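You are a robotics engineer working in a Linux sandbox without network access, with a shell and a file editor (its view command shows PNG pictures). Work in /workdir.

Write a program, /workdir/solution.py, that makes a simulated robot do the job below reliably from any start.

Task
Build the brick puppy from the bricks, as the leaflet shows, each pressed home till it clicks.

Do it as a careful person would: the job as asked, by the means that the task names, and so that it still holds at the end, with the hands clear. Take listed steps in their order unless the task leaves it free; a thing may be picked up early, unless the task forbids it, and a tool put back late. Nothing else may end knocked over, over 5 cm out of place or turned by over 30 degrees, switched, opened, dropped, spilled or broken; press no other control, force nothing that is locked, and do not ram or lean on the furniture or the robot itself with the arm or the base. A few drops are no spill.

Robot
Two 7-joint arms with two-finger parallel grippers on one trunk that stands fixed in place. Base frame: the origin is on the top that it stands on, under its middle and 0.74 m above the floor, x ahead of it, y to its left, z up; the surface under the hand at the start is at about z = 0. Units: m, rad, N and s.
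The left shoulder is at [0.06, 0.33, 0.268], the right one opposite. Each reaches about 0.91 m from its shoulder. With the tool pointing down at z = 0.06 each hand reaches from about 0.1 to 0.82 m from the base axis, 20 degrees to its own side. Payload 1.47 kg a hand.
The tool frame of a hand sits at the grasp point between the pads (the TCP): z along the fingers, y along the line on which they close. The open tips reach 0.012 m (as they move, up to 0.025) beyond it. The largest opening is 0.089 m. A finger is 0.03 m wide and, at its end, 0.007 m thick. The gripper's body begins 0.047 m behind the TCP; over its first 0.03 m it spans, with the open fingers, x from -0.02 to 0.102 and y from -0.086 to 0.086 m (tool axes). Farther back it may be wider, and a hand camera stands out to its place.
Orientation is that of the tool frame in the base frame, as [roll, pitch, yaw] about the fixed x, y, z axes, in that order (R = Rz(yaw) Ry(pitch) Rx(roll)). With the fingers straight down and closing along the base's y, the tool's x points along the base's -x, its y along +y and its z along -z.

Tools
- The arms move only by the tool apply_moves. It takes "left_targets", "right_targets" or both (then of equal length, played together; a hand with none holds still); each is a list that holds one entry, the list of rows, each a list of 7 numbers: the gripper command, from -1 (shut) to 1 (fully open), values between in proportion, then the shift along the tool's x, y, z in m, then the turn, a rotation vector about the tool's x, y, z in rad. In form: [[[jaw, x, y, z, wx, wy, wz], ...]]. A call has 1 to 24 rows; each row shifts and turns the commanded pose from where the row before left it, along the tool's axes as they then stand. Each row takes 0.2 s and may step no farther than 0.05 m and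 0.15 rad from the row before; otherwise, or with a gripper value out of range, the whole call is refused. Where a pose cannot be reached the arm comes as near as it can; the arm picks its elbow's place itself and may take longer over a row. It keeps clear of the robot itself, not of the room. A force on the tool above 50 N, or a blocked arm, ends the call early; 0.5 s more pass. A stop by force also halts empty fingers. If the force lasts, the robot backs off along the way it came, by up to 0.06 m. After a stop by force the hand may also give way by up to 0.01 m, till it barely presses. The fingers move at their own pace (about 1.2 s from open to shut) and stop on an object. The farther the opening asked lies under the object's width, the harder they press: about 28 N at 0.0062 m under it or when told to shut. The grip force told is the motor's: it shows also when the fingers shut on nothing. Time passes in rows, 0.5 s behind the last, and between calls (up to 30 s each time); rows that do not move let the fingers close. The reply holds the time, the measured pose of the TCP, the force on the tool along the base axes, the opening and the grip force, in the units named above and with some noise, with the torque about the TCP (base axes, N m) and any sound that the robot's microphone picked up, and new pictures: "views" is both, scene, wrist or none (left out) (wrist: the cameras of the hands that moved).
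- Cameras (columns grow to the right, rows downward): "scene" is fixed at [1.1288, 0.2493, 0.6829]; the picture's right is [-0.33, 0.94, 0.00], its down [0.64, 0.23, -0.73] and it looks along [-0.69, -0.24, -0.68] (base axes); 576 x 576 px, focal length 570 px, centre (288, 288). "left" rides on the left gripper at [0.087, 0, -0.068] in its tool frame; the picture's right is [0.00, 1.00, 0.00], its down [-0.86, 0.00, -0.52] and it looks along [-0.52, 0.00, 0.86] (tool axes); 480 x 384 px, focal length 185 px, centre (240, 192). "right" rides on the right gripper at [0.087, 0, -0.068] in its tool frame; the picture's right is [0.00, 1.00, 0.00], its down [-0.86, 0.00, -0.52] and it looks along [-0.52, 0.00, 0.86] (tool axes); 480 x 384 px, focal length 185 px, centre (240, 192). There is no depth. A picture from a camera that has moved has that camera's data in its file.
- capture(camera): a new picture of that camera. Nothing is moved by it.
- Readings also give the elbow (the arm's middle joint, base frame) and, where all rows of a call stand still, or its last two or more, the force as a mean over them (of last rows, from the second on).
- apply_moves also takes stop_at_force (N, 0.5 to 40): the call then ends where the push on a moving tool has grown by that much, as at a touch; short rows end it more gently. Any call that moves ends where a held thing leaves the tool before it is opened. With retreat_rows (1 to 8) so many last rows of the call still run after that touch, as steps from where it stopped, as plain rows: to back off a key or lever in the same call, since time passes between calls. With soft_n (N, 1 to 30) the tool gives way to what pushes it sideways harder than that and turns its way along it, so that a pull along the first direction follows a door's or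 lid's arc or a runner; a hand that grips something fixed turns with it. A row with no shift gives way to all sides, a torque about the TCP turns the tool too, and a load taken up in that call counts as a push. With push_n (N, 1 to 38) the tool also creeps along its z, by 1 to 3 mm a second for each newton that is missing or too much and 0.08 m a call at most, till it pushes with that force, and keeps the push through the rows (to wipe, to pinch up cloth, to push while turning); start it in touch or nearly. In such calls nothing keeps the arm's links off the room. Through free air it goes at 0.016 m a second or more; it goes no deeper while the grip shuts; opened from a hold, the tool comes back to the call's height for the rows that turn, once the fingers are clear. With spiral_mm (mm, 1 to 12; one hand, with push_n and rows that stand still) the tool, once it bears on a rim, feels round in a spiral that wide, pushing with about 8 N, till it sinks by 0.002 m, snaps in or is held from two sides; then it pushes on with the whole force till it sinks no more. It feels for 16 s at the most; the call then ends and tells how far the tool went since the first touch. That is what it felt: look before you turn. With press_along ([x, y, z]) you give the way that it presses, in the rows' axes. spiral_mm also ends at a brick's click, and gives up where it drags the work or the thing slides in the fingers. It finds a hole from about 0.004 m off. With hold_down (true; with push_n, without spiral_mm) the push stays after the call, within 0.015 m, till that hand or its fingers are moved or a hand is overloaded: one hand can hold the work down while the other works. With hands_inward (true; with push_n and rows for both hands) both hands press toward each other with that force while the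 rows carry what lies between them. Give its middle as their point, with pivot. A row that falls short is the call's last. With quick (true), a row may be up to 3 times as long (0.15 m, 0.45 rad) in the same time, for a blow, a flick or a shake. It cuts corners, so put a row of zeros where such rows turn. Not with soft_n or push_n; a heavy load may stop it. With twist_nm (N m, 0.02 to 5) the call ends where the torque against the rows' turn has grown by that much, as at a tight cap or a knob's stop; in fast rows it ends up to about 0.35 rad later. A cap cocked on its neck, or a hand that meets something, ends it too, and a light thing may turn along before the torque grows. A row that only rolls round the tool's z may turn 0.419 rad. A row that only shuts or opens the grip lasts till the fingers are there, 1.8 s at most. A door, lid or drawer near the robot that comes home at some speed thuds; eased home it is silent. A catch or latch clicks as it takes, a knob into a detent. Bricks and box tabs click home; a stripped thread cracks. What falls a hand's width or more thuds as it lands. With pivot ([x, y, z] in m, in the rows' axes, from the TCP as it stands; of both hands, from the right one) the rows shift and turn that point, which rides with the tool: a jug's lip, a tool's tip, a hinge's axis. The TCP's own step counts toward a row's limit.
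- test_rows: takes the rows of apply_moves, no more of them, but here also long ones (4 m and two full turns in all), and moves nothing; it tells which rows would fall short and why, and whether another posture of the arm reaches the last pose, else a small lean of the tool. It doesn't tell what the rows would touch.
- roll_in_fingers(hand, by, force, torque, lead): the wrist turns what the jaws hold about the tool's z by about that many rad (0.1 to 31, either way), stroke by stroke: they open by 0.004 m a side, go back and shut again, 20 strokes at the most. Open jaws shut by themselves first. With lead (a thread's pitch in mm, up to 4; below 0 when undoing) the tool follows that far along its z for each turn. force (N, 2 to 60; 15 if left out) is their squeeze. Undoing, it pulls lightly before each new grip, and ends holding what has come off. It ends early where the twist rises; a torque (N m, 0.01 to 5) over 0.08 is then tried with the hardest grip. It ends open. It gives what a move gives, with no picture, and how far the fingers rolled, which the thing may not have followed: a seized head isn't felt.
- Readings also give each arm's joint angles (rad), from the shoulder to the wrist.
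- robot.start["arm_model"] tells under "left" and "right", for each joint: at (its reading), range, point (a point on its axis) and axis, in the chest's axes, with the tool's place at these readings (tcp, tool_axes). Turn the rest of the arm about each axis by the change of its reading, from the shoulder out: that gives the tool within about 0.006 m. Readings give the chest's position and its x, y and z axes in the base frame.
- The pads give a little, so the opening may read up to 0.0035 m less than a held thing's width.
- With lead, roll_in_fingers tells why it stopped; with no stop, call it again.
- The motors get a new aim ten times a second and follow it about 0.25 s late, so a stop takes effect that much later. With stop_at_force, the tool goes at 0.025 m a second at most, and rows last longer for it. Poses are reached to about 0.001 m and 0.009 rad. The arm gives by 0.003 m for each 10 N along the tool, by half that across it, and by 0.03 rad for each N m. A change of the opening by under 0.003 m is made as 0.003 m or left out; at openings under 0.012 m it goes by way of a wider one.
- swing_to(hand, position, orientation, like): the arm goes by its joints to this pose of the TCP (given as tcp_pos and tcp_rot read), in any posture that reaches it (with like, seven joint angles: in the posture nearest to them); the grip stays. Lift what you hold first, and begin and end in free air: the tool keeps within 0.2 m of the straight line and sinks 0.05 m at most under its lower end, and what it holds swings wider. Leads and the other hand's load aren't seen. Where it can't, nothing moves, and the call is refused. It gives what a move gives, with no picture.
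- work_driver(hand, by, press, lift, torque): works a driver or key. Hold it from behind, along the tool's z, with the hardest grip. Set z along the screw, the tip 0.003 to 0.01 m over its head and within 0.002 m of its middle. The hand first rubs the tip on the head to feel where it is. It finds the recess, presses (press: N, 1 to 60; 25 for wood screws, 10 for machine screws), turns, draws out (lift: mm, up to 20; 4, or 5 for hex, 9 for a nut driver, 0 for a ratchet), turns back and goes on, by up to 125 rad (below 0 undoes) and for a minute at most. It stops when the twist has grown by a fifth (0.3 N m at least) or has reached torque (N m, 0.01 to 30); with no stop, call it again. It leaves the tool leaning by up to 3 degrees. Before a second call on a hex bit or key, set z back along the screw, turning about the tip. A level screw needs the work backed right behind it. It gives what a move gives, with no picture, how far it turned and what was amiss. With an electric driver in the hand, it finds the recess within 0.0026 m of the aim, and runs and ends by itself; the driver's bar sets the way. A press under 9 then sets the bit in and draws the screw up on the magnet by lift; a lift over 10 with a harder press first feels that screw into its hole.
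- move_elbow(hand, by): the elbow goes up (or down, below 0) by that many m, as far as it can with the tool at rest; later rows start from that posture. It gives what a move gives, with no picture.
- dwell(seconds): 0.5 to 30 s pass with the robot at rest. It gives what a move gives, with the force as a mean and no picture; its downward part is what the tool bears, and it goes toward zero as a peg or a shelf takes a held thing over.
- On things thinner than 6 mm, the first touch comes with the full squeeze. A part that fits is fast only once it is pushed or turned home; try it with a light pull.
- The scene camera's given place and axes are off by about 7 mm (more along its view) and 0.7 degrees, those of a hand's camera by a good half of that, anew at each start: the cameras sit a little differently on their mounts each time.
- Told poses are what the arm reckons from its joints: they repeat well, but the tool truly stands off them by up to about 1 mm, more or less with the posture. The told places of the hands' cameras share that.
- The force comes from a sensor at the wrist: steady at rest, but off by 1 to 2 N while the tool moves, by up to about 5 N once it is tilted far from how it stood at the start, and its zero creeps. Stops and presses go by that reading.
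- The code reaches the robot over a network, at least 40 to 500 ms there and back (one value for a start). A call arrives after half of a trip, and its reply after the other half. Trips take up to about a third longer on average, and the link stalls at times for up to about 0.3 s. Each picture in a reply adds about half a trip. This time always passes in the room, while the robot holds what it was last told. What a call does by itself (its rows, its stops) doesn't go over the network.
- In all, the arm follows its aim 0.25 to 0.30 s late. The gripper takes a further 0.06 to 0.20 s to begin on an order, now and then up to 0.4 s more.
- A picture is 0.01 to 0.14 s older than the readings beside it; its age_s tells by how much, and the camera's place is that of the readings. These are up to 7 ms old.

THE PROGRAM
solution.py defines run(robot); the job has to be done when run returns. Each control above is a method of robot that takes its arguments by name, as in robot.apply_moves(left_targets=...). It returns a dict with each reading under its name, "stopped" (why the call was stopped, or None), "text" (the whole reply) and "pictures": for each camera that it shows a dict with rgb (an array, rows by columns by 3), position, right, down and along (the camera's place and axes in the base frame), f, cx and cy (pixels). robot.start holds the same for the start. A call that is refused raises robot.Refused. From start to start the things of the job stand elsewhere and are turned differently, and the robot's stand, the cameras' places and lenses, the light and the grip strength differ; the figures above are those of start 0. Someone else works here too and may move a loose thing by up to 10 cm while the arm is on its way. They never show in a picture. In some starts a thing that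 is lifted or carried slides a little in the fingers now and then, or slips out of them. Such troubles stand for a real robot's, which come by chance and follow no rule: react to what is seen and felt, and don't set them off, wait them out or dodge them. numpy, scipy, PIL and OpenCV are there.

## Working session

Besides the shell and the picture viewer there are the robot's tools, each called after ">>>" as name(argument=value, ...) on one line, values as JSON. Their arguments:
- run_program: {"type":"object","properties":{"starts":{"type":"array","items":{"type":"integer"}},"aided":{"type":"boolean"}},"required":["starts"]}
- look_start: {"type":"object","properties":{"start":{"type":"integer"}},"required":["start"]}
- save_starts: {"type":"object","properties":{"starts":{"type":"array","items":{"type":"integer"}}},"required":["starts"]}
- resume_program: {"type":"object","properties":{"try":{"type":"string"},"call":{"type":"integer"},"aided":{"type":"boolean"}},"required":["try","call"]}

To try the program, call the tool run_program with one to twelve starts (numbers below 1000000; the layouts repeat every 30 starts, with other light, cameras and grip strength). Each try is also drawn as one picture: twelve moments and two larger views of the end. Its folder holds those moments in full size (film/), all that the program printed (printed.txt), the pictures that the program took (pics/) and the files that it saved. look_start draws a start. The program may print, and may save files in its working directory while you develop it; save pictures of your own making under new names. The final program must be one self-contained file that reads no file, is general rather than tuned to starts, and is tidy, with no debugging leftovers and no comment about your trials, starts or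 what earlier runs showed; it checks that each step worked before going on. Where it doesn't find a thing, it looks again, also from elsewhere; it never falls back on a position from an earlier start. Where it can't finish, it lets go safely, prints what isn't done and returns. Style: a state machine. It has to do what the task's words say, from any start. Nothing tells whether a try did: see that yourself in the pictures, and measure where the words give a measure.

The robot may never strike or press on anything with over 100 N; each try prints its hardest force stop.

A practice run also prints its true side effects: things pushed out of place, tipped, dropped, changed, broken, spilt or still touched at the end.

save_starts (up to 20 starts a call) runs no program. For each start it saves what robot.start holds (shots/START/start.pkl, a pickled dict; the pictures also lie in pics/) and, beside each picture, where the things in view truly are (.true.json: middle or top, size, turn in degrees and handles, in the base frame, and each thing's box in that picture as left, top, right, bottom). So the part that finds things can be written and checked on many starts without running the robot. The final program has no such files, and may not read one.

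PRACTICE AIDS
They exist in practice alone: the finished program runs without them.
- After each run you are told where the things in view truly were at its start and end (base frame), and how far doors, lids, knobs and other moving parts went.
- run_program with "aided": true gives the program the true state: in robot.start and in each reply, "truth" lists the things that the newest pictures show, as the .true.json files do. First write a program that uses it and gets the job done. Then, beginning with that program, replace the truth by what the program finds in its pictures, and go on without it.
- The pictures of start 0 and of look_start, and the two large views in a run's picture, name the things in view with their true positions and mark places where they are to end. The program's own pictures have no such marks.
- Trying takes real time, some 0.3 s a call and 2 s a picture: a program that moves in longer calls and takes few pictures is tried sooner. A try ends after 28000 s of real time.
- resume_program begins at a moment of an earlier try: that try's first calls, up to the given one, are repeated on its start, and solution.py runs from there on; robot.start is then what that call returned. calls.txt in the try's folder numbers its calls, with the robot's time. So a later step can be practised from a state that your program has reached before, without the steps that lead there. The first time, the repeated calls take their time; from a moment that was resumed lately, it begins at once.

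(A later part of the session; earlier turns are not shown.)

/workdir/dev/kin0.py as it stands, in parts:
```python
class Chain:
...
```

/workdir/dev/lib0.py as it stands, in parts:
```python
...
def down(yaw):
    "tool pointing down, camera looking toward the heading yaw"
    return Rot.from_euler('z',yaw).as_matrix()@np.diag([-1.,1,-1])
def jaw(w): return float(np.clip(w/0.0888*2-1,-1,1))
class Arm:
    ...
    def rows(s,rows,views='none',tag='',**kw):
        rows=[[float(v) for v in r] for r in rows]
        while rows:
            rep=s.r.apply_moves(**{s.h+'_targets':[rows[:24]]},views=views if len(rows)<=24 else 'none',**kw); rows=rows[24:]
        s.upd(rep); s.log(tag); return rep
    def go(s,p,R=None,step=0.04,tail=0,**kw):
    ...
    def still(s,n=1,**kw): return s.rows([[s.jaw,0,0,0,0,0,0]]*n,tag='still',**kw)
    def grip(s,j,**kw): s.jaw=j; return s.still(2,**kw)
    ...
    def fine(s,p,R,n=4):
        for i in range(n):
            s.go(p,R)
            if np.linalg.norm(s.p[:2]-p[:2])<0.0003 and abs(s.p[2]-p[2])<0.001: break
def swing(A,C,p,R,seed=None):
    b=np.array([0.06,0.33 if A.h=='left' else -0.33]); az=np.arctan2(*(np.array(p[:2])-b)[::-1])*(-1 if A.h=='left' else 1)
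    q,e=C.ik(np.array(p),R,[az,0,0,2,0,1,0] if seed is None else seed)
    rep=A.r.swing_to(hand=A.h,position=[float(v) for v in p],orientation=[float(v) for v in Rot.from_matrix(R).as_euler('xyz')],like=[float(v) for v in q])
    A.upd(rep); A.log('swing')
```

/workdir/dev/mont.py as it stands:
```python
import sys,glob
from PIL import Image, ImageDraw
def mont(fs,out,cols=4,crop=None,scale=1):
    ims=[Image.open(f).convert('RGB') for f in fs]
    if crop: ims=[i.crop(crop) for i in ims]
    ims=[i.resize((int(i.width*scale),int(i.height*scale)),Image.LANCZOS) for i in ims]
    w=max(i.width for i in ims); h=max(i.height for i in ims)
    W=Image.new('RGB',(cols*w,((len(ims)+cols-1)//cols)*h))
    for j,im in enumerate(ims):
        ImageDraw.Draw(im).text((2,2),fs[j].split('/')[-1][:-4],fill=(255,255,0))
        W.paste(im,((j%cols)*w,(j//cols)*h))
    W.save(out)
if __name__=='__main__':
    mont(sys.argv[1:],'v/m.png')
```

View /workdir/v/m.png

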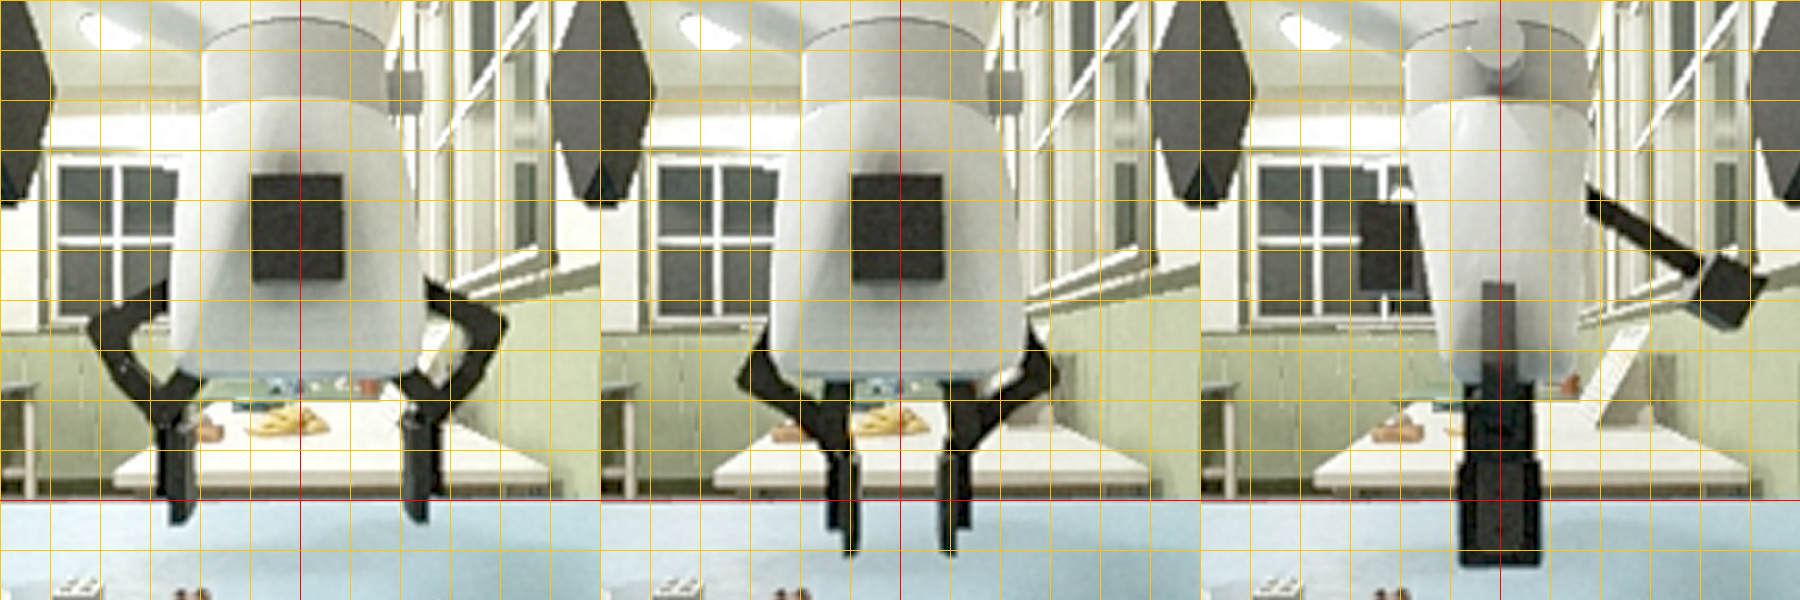

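```bash
cd /workdir; grep -n "" runs/006_start8/printed.txt | sed -n 14,42p | cut -c1-190; python3 dev/mont.py runs/006_start8/pics/*right.png
```

```text
14:go [ 0.433 -0.158  0.05 ] t 36.6 right [ 0.4329 -0.1575  0.0499] rpy [   0.09   -0.11 -178.68] F [ 0.3  0.  -0.1] T [0.0, 0.05, 0.01] w 0.0556 0.2  []
15:go [ 0.433 -0.158  0.031] t 37.7 right [ 0.4333 -0.1584  0.0314] rpy [   0.03   -0.11 -179.31] F [ 0.3 -0.2 -0.2] T [0.04, 0.06, 0.01] w 0.0556 0.1  []
16:still t 39.7 right [ 0.433  -0.1587  0.0313] rpy [   0.15   -0.11 -179.31] F [ 0.2 -0.1  0.3] T [0.01, 0.02, 0.01] w 0.0316 26.6  []
17:go [ 0.433 -0.158  0.07 ] t 40.8 right [ 0.4324 -0.1576  0.0703] rpy [  -0.32    0.11 -178.68] F [0.2 0.  0. ] T [-0.01, 0.05, 0.02] w 0.0316 26.6  []
18:go [ 0.3726 -0.0155  0.07  ] t 42.6 right [ 0.3738 -0.0156  0.0696] rpy [  0.21  -0.11 170.78] F [ 0.4 -0.6 -0.3] T [0.08, 0.06, 0.0] w 0.0316 26.5  []
19:go [ 0.3726 -0.0155  0.046 ] t 44.0 right [ 0.3726 -0.0156  0.0466] rpy [ -0.32   0.   170.78] F [ 0.3 -0.1 -0.1] T [0.0, 0.06, 0.01] w 0.0316 27.1  []
20:go [ 0.3726 -0.0155  0.044 ] t 45.1 right [ 0.3724 -0.0151  0.0439] rpy [  0.21  -0.17 171.29] F [ 0.4 -0.1  0. ] T [0.01, 0.07, 0.01] w 0.0316 27.1  []
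21:go [ 0.3726 -0.0155  0.044 ] t 46.3 right [ 0.3724 -0.0154  0.0439] rpy [ -0.32   0.   170.78] F [ 0.3 -0.2  0. ] T [0.02, 0.04, 0.01] w 0.0316 26.3  []
22: t 48.2 right [ 0.3727 -0.0157  0.0408] rpy [ -0.32   0.   170.78] F [0.3 0.1 0.4] T [0.01, 0.03, 0.02] w 0.0316 27.4 stopped in row 5 (right hand): the force on the tool changed []
23:still t 50.2 right [ 0.3732 -0.0152  0.0406] rpy [ -0.32   0.   170.78] F [-1.  -1.2  4.7] T [-0.01, 0.06, 0.01] w 0.0316 26.6  []
24:RES 0 0 touch 0.1 -0.2 0.0408 push 0.6 0.4 0.0406 F -0.8 -1.3 4.7
25: t 51.4 right [ 0.3727 -0.0154  0.0469] rpy [ -0.32   0.   170.78] F [ 0.4 -0.1 -0.5] T [0.0, 0.05, 0.0] w 0.0316 27.3  []
26:go [ 0.3736 -0.0156  0.046 ] t 52.5 right [ 0.3736 -0.0156  0.0456] rpy [  0.38   0.29 170.89] F [ 0.1  0.  -0.6] T [-0.01, 0.03, 0.01] w 0.0316 26.9  []
27:go [ 0.3736 -0.0156  0.044 ] t 53.7 right [ 0.3739 -0.0155  0.0445] rpy [  0.21  -0.11 171.29] F [ 0.   0.2 -0.1] T [-0.03, 0.0, 0.01] w 0.0316 26.8  []
28:go [ 0.3736 -0.0156  0.044 ] t 54.9 right [ 0.3737 -0.0157  0.0445] rpy [ -0.32   0.   170.78] F [ 0.1  0.1 -0.1] T [-0.02, 0.01, 0.01] w 0.0316 26.6  []
29: t 57.1 right [ 0.3738 -0.0159  0.0409] rpy [ -0.32   0.   170.89] F [0.4 0.1 0.2] T [0.01, 0.07, 0.01] w 0.0316 27.3 stopped in row 6 (right hand): the force on the tool changed []
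30:still t 59.1 right [ 0.3741 -0.0156  0.0408] rpy [ -0.38   0.17 170.78] F [ 1.3 -0.7  3.3] T [0.0, 0.07, 0.02] w 0.0316 26.9  []
31:RES 1 0 touch 1.3 -0.2 0.0409 push 1.5 0.1 0.0408 F 1.4 -0.5 3.3
32: t 60.2 right [ 0.3737 -0.0158  0.0468] rpy [ -0.32   0.11 170.83] F [ 0.4  0.  -0.5] T [0.01, 0.05, 0.01] w 0.0316 26.7  []
33:go [ 0.3716 -0.0153  0.046 ] t 61.4 right [ 0.3714 -0.0159  0.0454] rpy [ -0.32   0.   170.89] F [ 0.3  0.  -0.5] T [0.0, 0.04, 0.0] w 0.0316 27.3  []
34:go [ 0.3716 -0.0153  0.044 ] t 62.6 right [ 0.3717 -0.015   0.0442] rpy [  0.38  -0.23 171.29] F [ 0.3  0.  -0.5] T [-0.01, 0.04, -0.01] w 0.0316 26.7  []
35:go [ 0.3716 -0.0153  0.044 ] t 63.7 right [ 0.3718 -0.0151  0.0444] rpy [ -0.09   0.   170.78] F [0.3 0.1 0. ] T [-0.02, 0.04, -0.01] w 0.0316 26.6  []
36:go [ 0.3716 -0.0153  0.044 ] t 64.9 right [ 0.3718 -0.0152  0.0443] rpy [ -0.09   0.   170.78] F [0.3 0.1 0. ] T [-0.03, 0.04, 0.0] w 0.0316 26.9  []
37: t 66.9 right [ 0.3714 -0.0161  0.0418] rpy [ -0.09   0.   170.78] F [ 0.2 -0.1  0.6] T [-0.01, 0.06, 0.0] w 0.0316 26.5 stopped in row 5 (right hand): the force on the tool changed []
38:still t 68.8 right [ 0.372  -0.0151  0.0416] rpy [ -0.32   0.23 171.18] F [-0.2  0.2  3.8] T [-0.04, 0.06, 0.0] w 0.0316 27.0  []
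39:RES -1 0 touch -1.1 -0.8 0.0418 push -0.6 0.3 0.0416 F -0.2 0.2 3.8
40: t 70.0 right [ 0.3713 -0.016   0.0471] rpy [ -0.21   0.11 171.18] F [ 0.2 -0.1 -0.2] T [0.02, 0.04, 0.01] w 0.0316 26.5  []
41:go [ 0.3746 -0.0158  0.046 ] t 71.2 right [ 0.3745 -0.0149  0.0459] rpy [  0.26  -0.11 171.18] F [ 0.1 -0.1 -0.1] T [0.02, 0.01, 0.01] w 0.0316 26.9  []
42:go [ 0.3746 -0.0158  0.044 ] t 72.3 right [ 0.3746 -0.0165  0.0446] rpy [ -0.21   0.11 170.72] F [ 0.   0.  -0.2] T [0.0, 0.01, 0.0] w 0.0316 26.9  []
```

```bash
cd /workdir; sed -n 24,28p runs/006_start8/calls.txt; cat dev/lib0.py dev/kin0.py - > solution.py <<'E'
def run(robot):
    R=Arm(robot,'right')
    a=np.radians(-9); u=np.array([np.cos(a),np.sin(a),0]); v=np.array([-u[1],u[0],0]); t=np.array([0.42,-0.023,0])-0.048*u
    g=t+(u*2.0+v*1.5)/1000
    R.fine(g+[0,0,0.044],down(a+np.pi),3)
    R.rows([[-1,0,0,0.001,0,0,0]]*8,stop_at_force=3)
    rep=R.still(5,push_n=25,spiral_mm=4)
    print({k:v for k,v in rep.items() if k not in('truth','text','pictures') and not k.startswith('left')})
    R.still(3)
    R.grip(jaw(0.045)); R.still(3)
    R.rows([[R.jaw,0,0,-0.03,0,0,0]])
    R.still(3)
E
```

```text
24 44.0 s apply_moves
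25 45.1 s apply_moves
26 46.3 s apply_moves
27 48.2 s apply_moves
28 50.2 s apply_moves
```

>>> resume_program(try="006_start8", call=26)

```text
start 8: the program ran to its end; ended at 78 s after 10 calls; force stops 0; side effects: none; picture: runs/007_start8/film.png
truly, at the start (base frame, m): green base plate middle [0.42, -0.023, 0.005], turned -9.0 degrees; white two-by-two brick middle [0.294, 0.154, 0.012], turned 102.0 degrees; white two-by-two brick middle [0.174, -0.35, 0.012], turned 179.0 degrees; orange two-by-two brick middle [0.433, -0.158, 0.012], turned 1.0 degrees; brown two-by-three brick middle [0.322, -0.177, 0.012], turned -73.0 degrees; brown two-by-three brick middle [0.269, -0.317, 0.012], turned -102.0 degrees; white two-by-two brick middle [0.519, 0.202, 0.012], turned -49.0 degrees; brown two-by-two brick middle [0.243, -0.165, 0.012], turned 131.0 degrees; brown two-by-two brick middle [0.104, 0.087, 0.012], turned -91.0 degrees; white two-by-two sloped brick middle [0.45, -0.285, 0.012], turned 70.0 degrees; red two-by-two building plate middle [0.191, 0.009, 0.005], turned 41.0 degrees; brown two-by-four brick middle [0.392, 0.11, 0.012], turned -115.0 degrees; black two-by-four brick middle [0.264, 0.044, 0.012], turned 27.0 degrees; beige two-by-two sloped brick middle [0.371, 0.197, 0.012], turned 165.0 degrees; brown two-by-two building tile middle [0.312, 0.215, 0.003], turned 14.0 degrees; leaflet middle [0.654, -0.05, 0.133], turned -90.0 degrees
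truly, at the end (base frame, m): green base plate middle [0.42, -0.021, 0.005], turned -8.0 degrees; white two-by-two brick middle [0.294, 0.154, 0.012], turned 102.0 degrees; white two-by-two brick middle [0.174, -0.35, 0.012], turned 179.0 degrees; orange two-by-two brick middle [0.375, -0.014, 0.022], turned -9.0 degrees; brown two-by-three brick middle [0.322, -0.177, 0.012], turned -73.0 degrees; brown two-by-three brick middle [0.269, -0.317, 0.012], turned -102.0 degrees; white two-by-two brick middle [0.519, 0.202, 0.012], turned -49.0 degrees; brown two-by-two brick middle [0.243, -0.165, 0.012], turned 131.0 degrees; brown two-by-two brick middle [0.104, 0.087, 0.012], turned -91.0 degrees; white two-by-two sloped brick middle [0.45, -0.285, 0.012], turned 70.0 degrees; red two-by-two building plate middle [0.191, 0.009, 0.005], turned 41.0 degrees; brown two-by-four brick middle [0.392, 0.11, 0.012], turned -115.0 degrees; black two-by-four brick middle [0.264, 0.044, 0.012], turned 27.0 degrees; beige two-by-two sloped brick middle [0.371, 0.197, 0.012], turned 165.0 degrees; brown two-by-two building tile middle [0.312, 0.215, 0.003], turned 14.0 degrees; leaflet middle [0.654, -0.05, 0.133], turned -90.0 degrees
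go [ 0.3748 -0.0143  0.044 ] t 47.4 right [ 0.3747 -0.014   0.0439] rpy [  0.44   0.29 170.78] F [ 0.4  0.1 -0.1] T [-0.01, 0.06, 0.0] w 0.0316 26.4  []
go [ 0.3748 -0.0143  0.044 ] t 48.6 right [ 0.3757 -0.0146  0.0436] rpy [ -0.32   0.   171.29] F [0.2 0.  0. ] T [0.0, 0.04, 0.02] w 0.0316 26.7  []
go [ 0.3748 -0.0143  0.044 ] t 49.8 right [ 0.3744 -0.0147  0.0448] rpy [  0.21  -0.11 170.83] F [ 0.2  0.  -0.2] T [0.01, 0.05, 0.01] w 0.0316 27.2  []
 t 51.6 right [ 0.3747 -0.0144  0.0418] rpy [  0.21  -0.11 170.83] F [0.2 0.2 0.3] T [-0.03, 0.03, 0.0] w 0.0316 27.4 stopped in row 5 (right hand): the force on the tool changed []
still t 69.3 right [ 0.3753 -0.0143  0.0417] rpy [ -0.09   0.11 171.23] F [ 2.5 -1.9  8.3] T [-0.14, 0.08, 0.05] w 0.0316 26.7  ['the right tool went since the first touch: [0.0, -0.0006, 0.0]']
{'stopped': None, 'time': 69.3, 'right_tcp_pos': [0.3753, -0.0143, 0.0417], 'right_tcp_rot': [-3.14, -0.002, -0.153], 'right_ft_force': [2.5, -1.9, 8.3], 'right_mean force': [0.28, -0.18, 7.79], 'right_ft_torque': [-0.14, 0.08, 0.05], 'right_grip_width': 0.0316, 'right_grip_force': 26.7, 'right_joint angles': [0.892, 0.251, -0.103, 2.337, 0.051, 0.552, 0.902], 'right_elbow': [0.1419, -0.2371, 0.539], "right joints allow a turn about the tool's z of": [2.793, -4.712], 'the right tool went since the first touch': [0.0, -0.0006, 0.0], 'chest position': [-0.0, -0.0001, 0.268], 'chest axes': [[1.0, 0.0, 0.0001], [0.0, 1.0, 0.0], [-0.0001, 0.0, 1.0]]}
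still t 70.9 right [ 0.375  -0.0141  0.0417] rpy [ -0.21   0.11 171.29] F [ 2.5 -1.5  8.5] T [-0.15, 0.08, 0.04] w 0.0316 26.6  []
still t 73.0 right [ 0.375  -0.0142  0.0416] rpy [ -0.09   0.   171.29] F [0.3 0.1 0. ] T [-0.02, 0.06, 0.0] w 0.0456 0.0  []
still t 74.6 right [ 0.375  -0.0142  0.0416] rpy [ -0.21   0.   171.29] F [0.4 0.1 0. ] T [-0.02, 0.07, 0.0] w 0.0456 0.1  []
 t 75.9 right [ 0.3722 -0.015   0.0675] rpy [ -0.09   0.   170.78] F [ 0.  -0.2 -0.1] T [0.02, 0.03, 0.0] w 0.0456 0.0  []
still t 77.5 right [ 0.372  -0.0149  0.0672] rpy [ -0.09   0.   170.78] F [ 0.2 -0.1 -0.2] T [0.01, 0.05, 0.01] w 0.0456 0.0  []
```

```bash
cd /workdir; cat dev/lib0.py dev/kin0.py - > solution.py <<'E'
def run(robot):
    R=Arm(robot,'right'); C=Chain(robot.start,'right')
    R.rows([[-1,0,0,0.001,0,0,0]]*8,stop_at_force=3)
    for i in range(9):
        R.rows([[-1,0,0,0.001,0,0,0]])
    R.rows([[-1,0,0,-0.005,0,0,0]])
    R.grip(jaw(0.045))
    R.rows([[R.jaw,0,0,-0.03,0,0,0]])
    R.go([0.35,-0.26,0.08]); R.grip(-1)
    data=[]
    for p,y in (([0.35,-0.26],2.5),([0.3,-0.08],3.0),([0.5,-0.2],3.0),([0.5,0.1],4.0),([0.28,-0.4],1.5)):
        swing(R,C,[*p,0.07],down(y))
        for mode in range(3):
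            R.go([*p,0.03]); R.still(); p0=R.p.copy();F0=R.F.copy()
            R.rows([[-1,0,0,0.001,0,0,0]]*10,stop_at_force=3); p1=R.p.copy()
            if mode==0: R.rows([[-1,0,0,0.001,0,0,0]]*6+[[-1,0,0,0,0,0,0]]*2)
            if mode==1: R.still(8,push_n=20)
            if mode==2:
                try: R.still(8,push_n=20,soft_n=1)
                except robot.Refused as e: print('RES',e)
            print('RES',p,mode,'q',R.rep['right_joint angles'],'dp',(R.p-p1)*1000,'F',R.F-F0)
            R.rows([[-1,0,0,-0.02,0,0,0]])
            print('RES    after',(R.p-p1)*1000)
        R.go([*p,0.07])
E
```

```text
(no output)
```

>>> resume_program(try="006_start8", call=26)

```text
start 8: the program ran to its end; ended at 214 s after 100 calls; force stops 0; side effects: none; picture: runs/008_start8/film.png
truly, at the start (base frame, m): green base plate middle [0.42, -0.023, 0.005], turned -9.0 degrees; white two-by-two brick middle [0.294, 0.154, 0.012], turned 102.0 degrees; white two-by-two brick middle [0.174, -0.35, 0.012], turned 179.0 degrees; orange two-by-two brick middle [0.433, -0.158, 0.012], turned 1.0 degrees; brown two-by-three brick middle [0.322, -0.177, 0.012], turned -73.0 degrees; brown two-by-three brick middle [0.269, -0.317, 0.012], turned -102.0 degrees; white two-by-two brick middle [0.519, 0.202, 0.012], turned -49.0 degrees; brown two-by-two brick middle [0.243, -0.165, 0.012], turned 131.0 degrees; brown two-by-two brick middle [0.104, 0.087, 0.012], turned -91.0 degrees; white two-by-two sloped brick middle [0.45, -0.285, 0.012], turned 70.0 degrees; red two-by-two building plate middle [0.191, 0.009, 0.005], turned 41.0 degrees; brown two-by-four brick middle [0.392, 0.11, 0.012], turned -115.0 degrees; black two-by-four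 brick middle [0.264, 0.044, 0.012], turned 27.0 degrees; beige two-by-two sloped brick middle [0.371, 0.197, 0.012], turned 165.0 degrees; brown two-by-two building tile middle [0.312, 0.215, 0.003], turned 14.0 degrees; leaflet middle [0.654, -0.05, 0.133], turned -90.0 degrees
truly, at the end (base frame, m): green base plate middle [0.42, -0.023, 0.005], turned -9.0 degrees; white two-by-two brick middle [0.294, 0.154, 0.012], turned 102.0 degrees; white two-by-two brick middle [0.174, -0.35, 0.012], turned 179.0 degrees; orange two-by-two brick middle [0.372, -0.016, 0.018], turned -9.0 degrees; brown two-by-three brick middle [0.322, -0.177, 0.012], turned -73.0 degrees; brown two-by-three brick middle [0.269, -0.317, 0.012], turned -102.0 degrees; white two-by-two brick middle [0.519, 0.202, 0.012], turned -49.0 degrees; brown two-by-two brick middle [0.243, -0.165, 0.012], turned 131.0 degrees; brown two-by-two brick middle [0.104, 0.087, 0.012], turned -91.0 degrees; white two-by-two sloped brick middle [0.45, -0.285, 0.012], turned 70.0 degrees; red two-by-two building plate middle [0.191, 0.009, 0.005], turned 41.0 degrees; brown two-by-four brick middle [0.392, 0.11, 0.012], turned -115.0 degrees; black two-by-four brick middle [0.264, 0.044, 0.012], turned 27.0 degrees; beige two-by-two sloped brick middle [0.371, 0.197, 0.012], turned 165.0 degrees; brown two-by-two building tile middle [0.312, 0.215, 0.003], turned 14.0 degrees
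[0.0, 0.0, 0.01] w 0.0 21.7  []
still t 189.3 right [ 0.2797 -0.3994  0.0307] rpy [-0.09  0.11 85.92] F [0.  0.1 0.1] T [-0.02, 0.01, 0.02] w 0.0 22.0  []
 t 191.8 right [ 0.2802 -0.3996  0.0244] rpy [ 0.02  0.11 85.92] F [0.1 0.1 0.4] T [-0.01, 0.0, 0.0] w 0.0 21.7 stopped in row 8 (right hand): the force on the tool changed []
 t 194.4 right [ 0.2805 -0.3998  0.0243] rpy [ 0.09  0.   85.92] F [-7.7  2.3 20.3] T [0.07, 0.2, 0.02] w 0.0 21.6  []
RES [0.28, -0.4] 0 q [-0.318, -0.311, 0.014, 3.086, 0.012, 0.368, 1.328] dp [ 0.3 -0.2 -0.1] F [-7.7  2.2 20.2]
 t 195.6 right [ 0.2798 -0.3994  0.0378] rpy [-0.09  0.11 85.86] F [ 0.2 -0.2  0.1] T [0.02, 0.03, 0.0] w 0.0 21.8  []
RES    after [-0.4  0.2 13.4]
go [ 0.28 -0.4   0.03] t 196.8 right [ 0.2802 -0.3997  0.0304] rpy [-0.02  0.11 85.86] F [0.  0.1 0.3] T [-0.01, -0.01, 0.01] w 0.0 22.1  []
still t 197.9 right [ 0.2801 -0.3996  0.0305] rpy [-0.09  0.11 85.86] F [0.1 0.  0.3] T [0.01, 0.0, 0.01] w 0.0 21.6  []
 t 200.6 right [ 0.2807 -0.3998  0.0242] rpy [-0.02  0.11 85.86] F [0.1 0.2 0.8] T [-0.01, 0.01, 0.0] w 0.0 21.8 stopped in row 9 (right hand): the force on the tool changed []
still t 203.2 right [ 0.2807 -0.3998  0.0241] rpy [ 0.09  0.   85.86] F [-7.4  2.5 20.5] T [0.05, 0.18, 0.0] w 0.0 22.1  []
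RES [0.28, -0.4] 1 q [-0.319, -0.309, 0.017, 3.084, 0.014, 0.368, 1.326] dp [ 0.   0.  -0.1] F [-7.5  2.5 20.2]
 t 204.3 right [ 0.2801 -0.4006  0.0382] rpy [-0.09  0.11 85.92] F [0.  0.  0.4] T [-0.01, 0.0, 0.0] w 0.0 22.0  []
RES    after [-0.6 -0.8 14. ]
go [ 0.28 -0.4   0.03] t 205.5 right [ 0.2803 -0.399   0.0302] rpy [-0.03  0.11 85.92] F [0.  0.1 0.3] T [-0.01, 0.0, 0.01] w 0.0 22.3  []
still t 206.7 right [ 0.2797 -0.3999  0.0302] rpy [-0.09  0.11 85.92] F [0.  0.  0.4] T [-0.02, 0.01, 0.0] w 0.0 21.7  []
 t 209.2 right [ 0.28   -0.4     0.0242] rpy [-0.03  0.11 85.92] F [0.2 0.1 0.6] T [-0.01, 0.02, -0.01] w 0.0 22.3 stopped in row 8 (right hand): the force on the tool changed []
still t 211.7 right [ 0.2799 -0.4     0.0241] rpy [-0.21  0.   85.92] F [-0.7  0.8 20.5] T [-0.02, 0.04, -0.01] w 0.0 21.3  []
RES [0.28, -0.4] 2 q [-0.321, -0.314, 0.017, 3.089, 0.019, 0.363, 1.321] dp [-0.1  0.  -0.1] F [-0.7  0.8 20.1]
 t 212.9 right [ 0.2751 -0.3977  0.036 ] rpy [ 0.32 -0.17 85.86] F [-0.2  0.2  0.4] T [-0.02, -0.01, 0.0] w 0.0 22.0  []
RES    after [-4.9  2.3 11.8]
go [ 0.28 -0.4   0.07] t 214.1 right [ 0.2806 -0.4005  0.0711] rpy [ 0.09 -0.23 85.92] F [0.  0.  0.7] T [-0.01, 0.0, 0.0] w 0.0 22.0  []
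```

```bash
cd /workdir; d=$(ls -d runs/* | tail -1); head -13 $d/printed.txt | cut -c1-200; grep RES $d/printed.txt
```

```text
 t 48.2 right [ 0.3725 -0.0157  0.0411] rpy [ -0.21   0.   170.83] F [0.2 0.  0. ] T [0.02, 0.03, 0.02] w 0.0316 26.9 stopped in row 5 (right hand): the force on the tool changed []
 t 49.4 right [ 0.3726 -0.0156  0.0411] rpy [ -0.26   0.   170.83] F [-0.3 -0.5  2.6] T [-0.02, 0.03, -0.01] w 0.0316 26.5  []
 t 50.5 right [ 0.3727 -0.0154  0.041 ] rpy [ -0.26   0.   170.83] F [-1.  -1.2  5. ] T [-0.03, 0.07, 0.01] w 0.0316 26.8  []
 t 51.7 right [ 0.3732 -0.0148  0.0405] rpy [ -0.26   0.   170.83] F [-1.4 -1.5  6.6] T [-0.06, 0.07, 0.01] w 0.0316 26.4  []
 t 52.9 right [ 0.3734 -0.0148  0.0404] rpy [ -0.26   0.   170.89] F [-1.5 -1.   8.3] T [-0.06, 0.1, 0.01] w 0.0316 27.2  []
 t 54.0 right [ 0.3734 -0.0147  0.0404] rpy [ -0.38   0.   170.89] F [-1.4 -1.1  8.2] T [-0.05, 0.1, 0.01] w 0.0316 27.5  []
 t 55.2 right [ 0.3734 -0.0147  0.0402] rpy [ -0.32   0.   170.89] F [-2.5 -2.1 10.9] T [-0.06, 0.11, 0.01] w 0.0316 26.5  []
 t 56.4 right [ 0.3738 -0.0145  0.04  ] rpy [ -0.38   0.   170.89] F [-2.8 -2.4 12.2] T [-0.06, 0.13, 0.01] w 0.0316 27.0  []
 t 57.5 right [ 0.3739 -0.0144  0.0379] rpy [ -0.38   0.   170.89] F [-2.2 -1.8 10. ] T [-0.08, 0.15, 0.01] w 0.0316 27.0  []
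 t 58.7 right [ 0.3743 -0.014   0.0379] rpy [ -0.38   0.11 170.78] F [-2.7 -2.4 12.3] T [-0.1, 0.15, 0.02] w 0.0316 27.5  ['heard: click']
 t 59.8 right [ 0.3733 -0.015   0.0376] rpy [ -0.38   0.11 170.78] F [1.3 0.3 1.9] T [0.04, 0.01, 0.0] w 0.0316 27.0  []
still t 61.6 right [ 0.3725 -0.0159  0.0366] rpy [  0.09   0.   170.83] F [ 0.3  0.1 -0.2] T [-0.01, 0.04, 0.01] w 0.0443 0.2  []
 t 62.8 right [ 0.3725 -0.0154  0.0664] rpy [  0.03   0.   170.83] F [0.3 0.1 0.2] T [-0.01, 0.05, 0.0] w 0.0443 0.0  []
RES [0.35, -0.26] 0 q [0.223, -0.079, 0.014, 2.861, 0.003, 0.361, 0.874] dp [ 0.   0.  -0.1] F [-6.9 -1.6 17.5]
RES    after [ 0.2  0.  13.7]
RES [0.35, -0.26] 1 q [0.222, -0.077, 0.016, 2.857, 0.003, 0.361, 0.876] dp [ 0.4  0.1 -0.1] F [-8.1 -1.6 20.7]
RES    after [-0.3  0.  13.5]
RES [0.35, -0.26] 2 q [0.218, -0.079, 0.017, 2.862, 0.01, 0.356, 0.866] dp [ 0.1 -0.1 -0.1] F [-0.7  0.8 19.7]
RES    after [-4.9 -1.6 11. ]
RES [0.3, -0.08] 0 q [0.766, 0.054, 0.038, 2.693, -0.005, 0.394, 0.955] dp [ 0.1  0.1 -0.1] F [-4.9 -4.9 16.6]
RES    after [-0.4 -0.8 13.6]
RES [0.3, -0.08] 1 q [0.761, 0.056, 0.044, 2.693, -0.005, 0.396, 0.955] dp [ 0.1  0.1 -0.1] F [-5.9 -5.7 19.5]
RES    after [-0.2  0.  11.6]
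RES [0.3, -0.08] 2 q [0.756, 0.052, 0.049, 2.698, -0.002, 0.386, 0.951] dp [ 0.   0.  -0.1] F [ 0.8 -1.3 18.6]
RES    after [-4.  -3.4 10.5]
RES [0.5, -0.2] 0 q [0.29, 0.33, -0.003, 2.286, 0.005, 0.527, 0.426] dp [-0.1 -0.1 -0.1] F [-5.3  0.  13.4]
RES    after [-1.3 -0.6 13.1]
RES [0.5, -0.2] 1 q [0.29, 0.333, -0.003, 2.281, 0.003, 0.529, 0.428] dp [ 0.5  0.2 -0.1] F [-7.3 -2.2 19.4]
RES    after [ 0.1 -0.1 10.2]
RES [0.5, -0.2] 2 q [0.288, 0.328, -0.002, 2.288, 0.005, 0.524, 0.424] dp [ 0.3  0.  -0.1] F [-2.2 -0.7 20.9]
RES    after [-5.6 -1.6  7.6]
RES [0.5, 0.1] 0 q [0.752, 0.744, 0.024, 1.58, -0.021, 0.819, -0.075] dp [0.3 0.3 0. ] F [-3.3 -2.9 10.2]
RES    after [ 0.1 -0.4 13.6]
RES [0.5, 0.1] 1 q [0.752, 0.745, 0.026, 1.574, -0.024, 0.822, -0.07] dp [0.8 0.5 0.1] F [-7.4 -8.  20.3]
RES    after [-0.5  0.2  8.1]
RES [0.5, 0.1] 2 q [0.749, 0.744, 0.03, 1.58, -0.026, 0.82, -0.07] dp [ 0.2  0.3 -0.1] F [-1.4 -1.3 19.6]
RES    after [-3.4 -4.3  3.8]
RES [0.28, -0.4] 0 q [-0.318, -0.311, 0.014, 3.086, 0.012, 0.368, 1.328] dp [ 0.3 -0.2 -0.1] F [-7.7  2.2 20.2]
RES    after [-0.4  0.2 13.4]
RES [0.28, -0.4] 1 q [-0.319, -0.309, 0.017, 3.084, 0.014, 0.368, 1.326] dp [ 0.   0.  -0.1] F [-7.5  2.5 20.2]
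RES    after [-0.6 -0.8 14. ]
RES [0.28, -0.4] 2 q [-0.321, -0.314, 0.017, 3.089, 0.019, 0.363, 1.321] dp [-0.1  0.  -0.1] F [-0.7  0.8 20.1]
RES    after [-4.9  2.3 11.8]
```

```bash
cd /workdir; python3 - <<'E'
import sys; sys.path.insert(0,'dev')
from mont import mont
mont([f'shots/{i}/pics/000_{"left" if i%3 else "right"}.png' for i in range(5,40) ][:30],'v/m.png',cols=6,crop=(60,0,420,280),scale=0.9)
E
```

```text
(no output)
```

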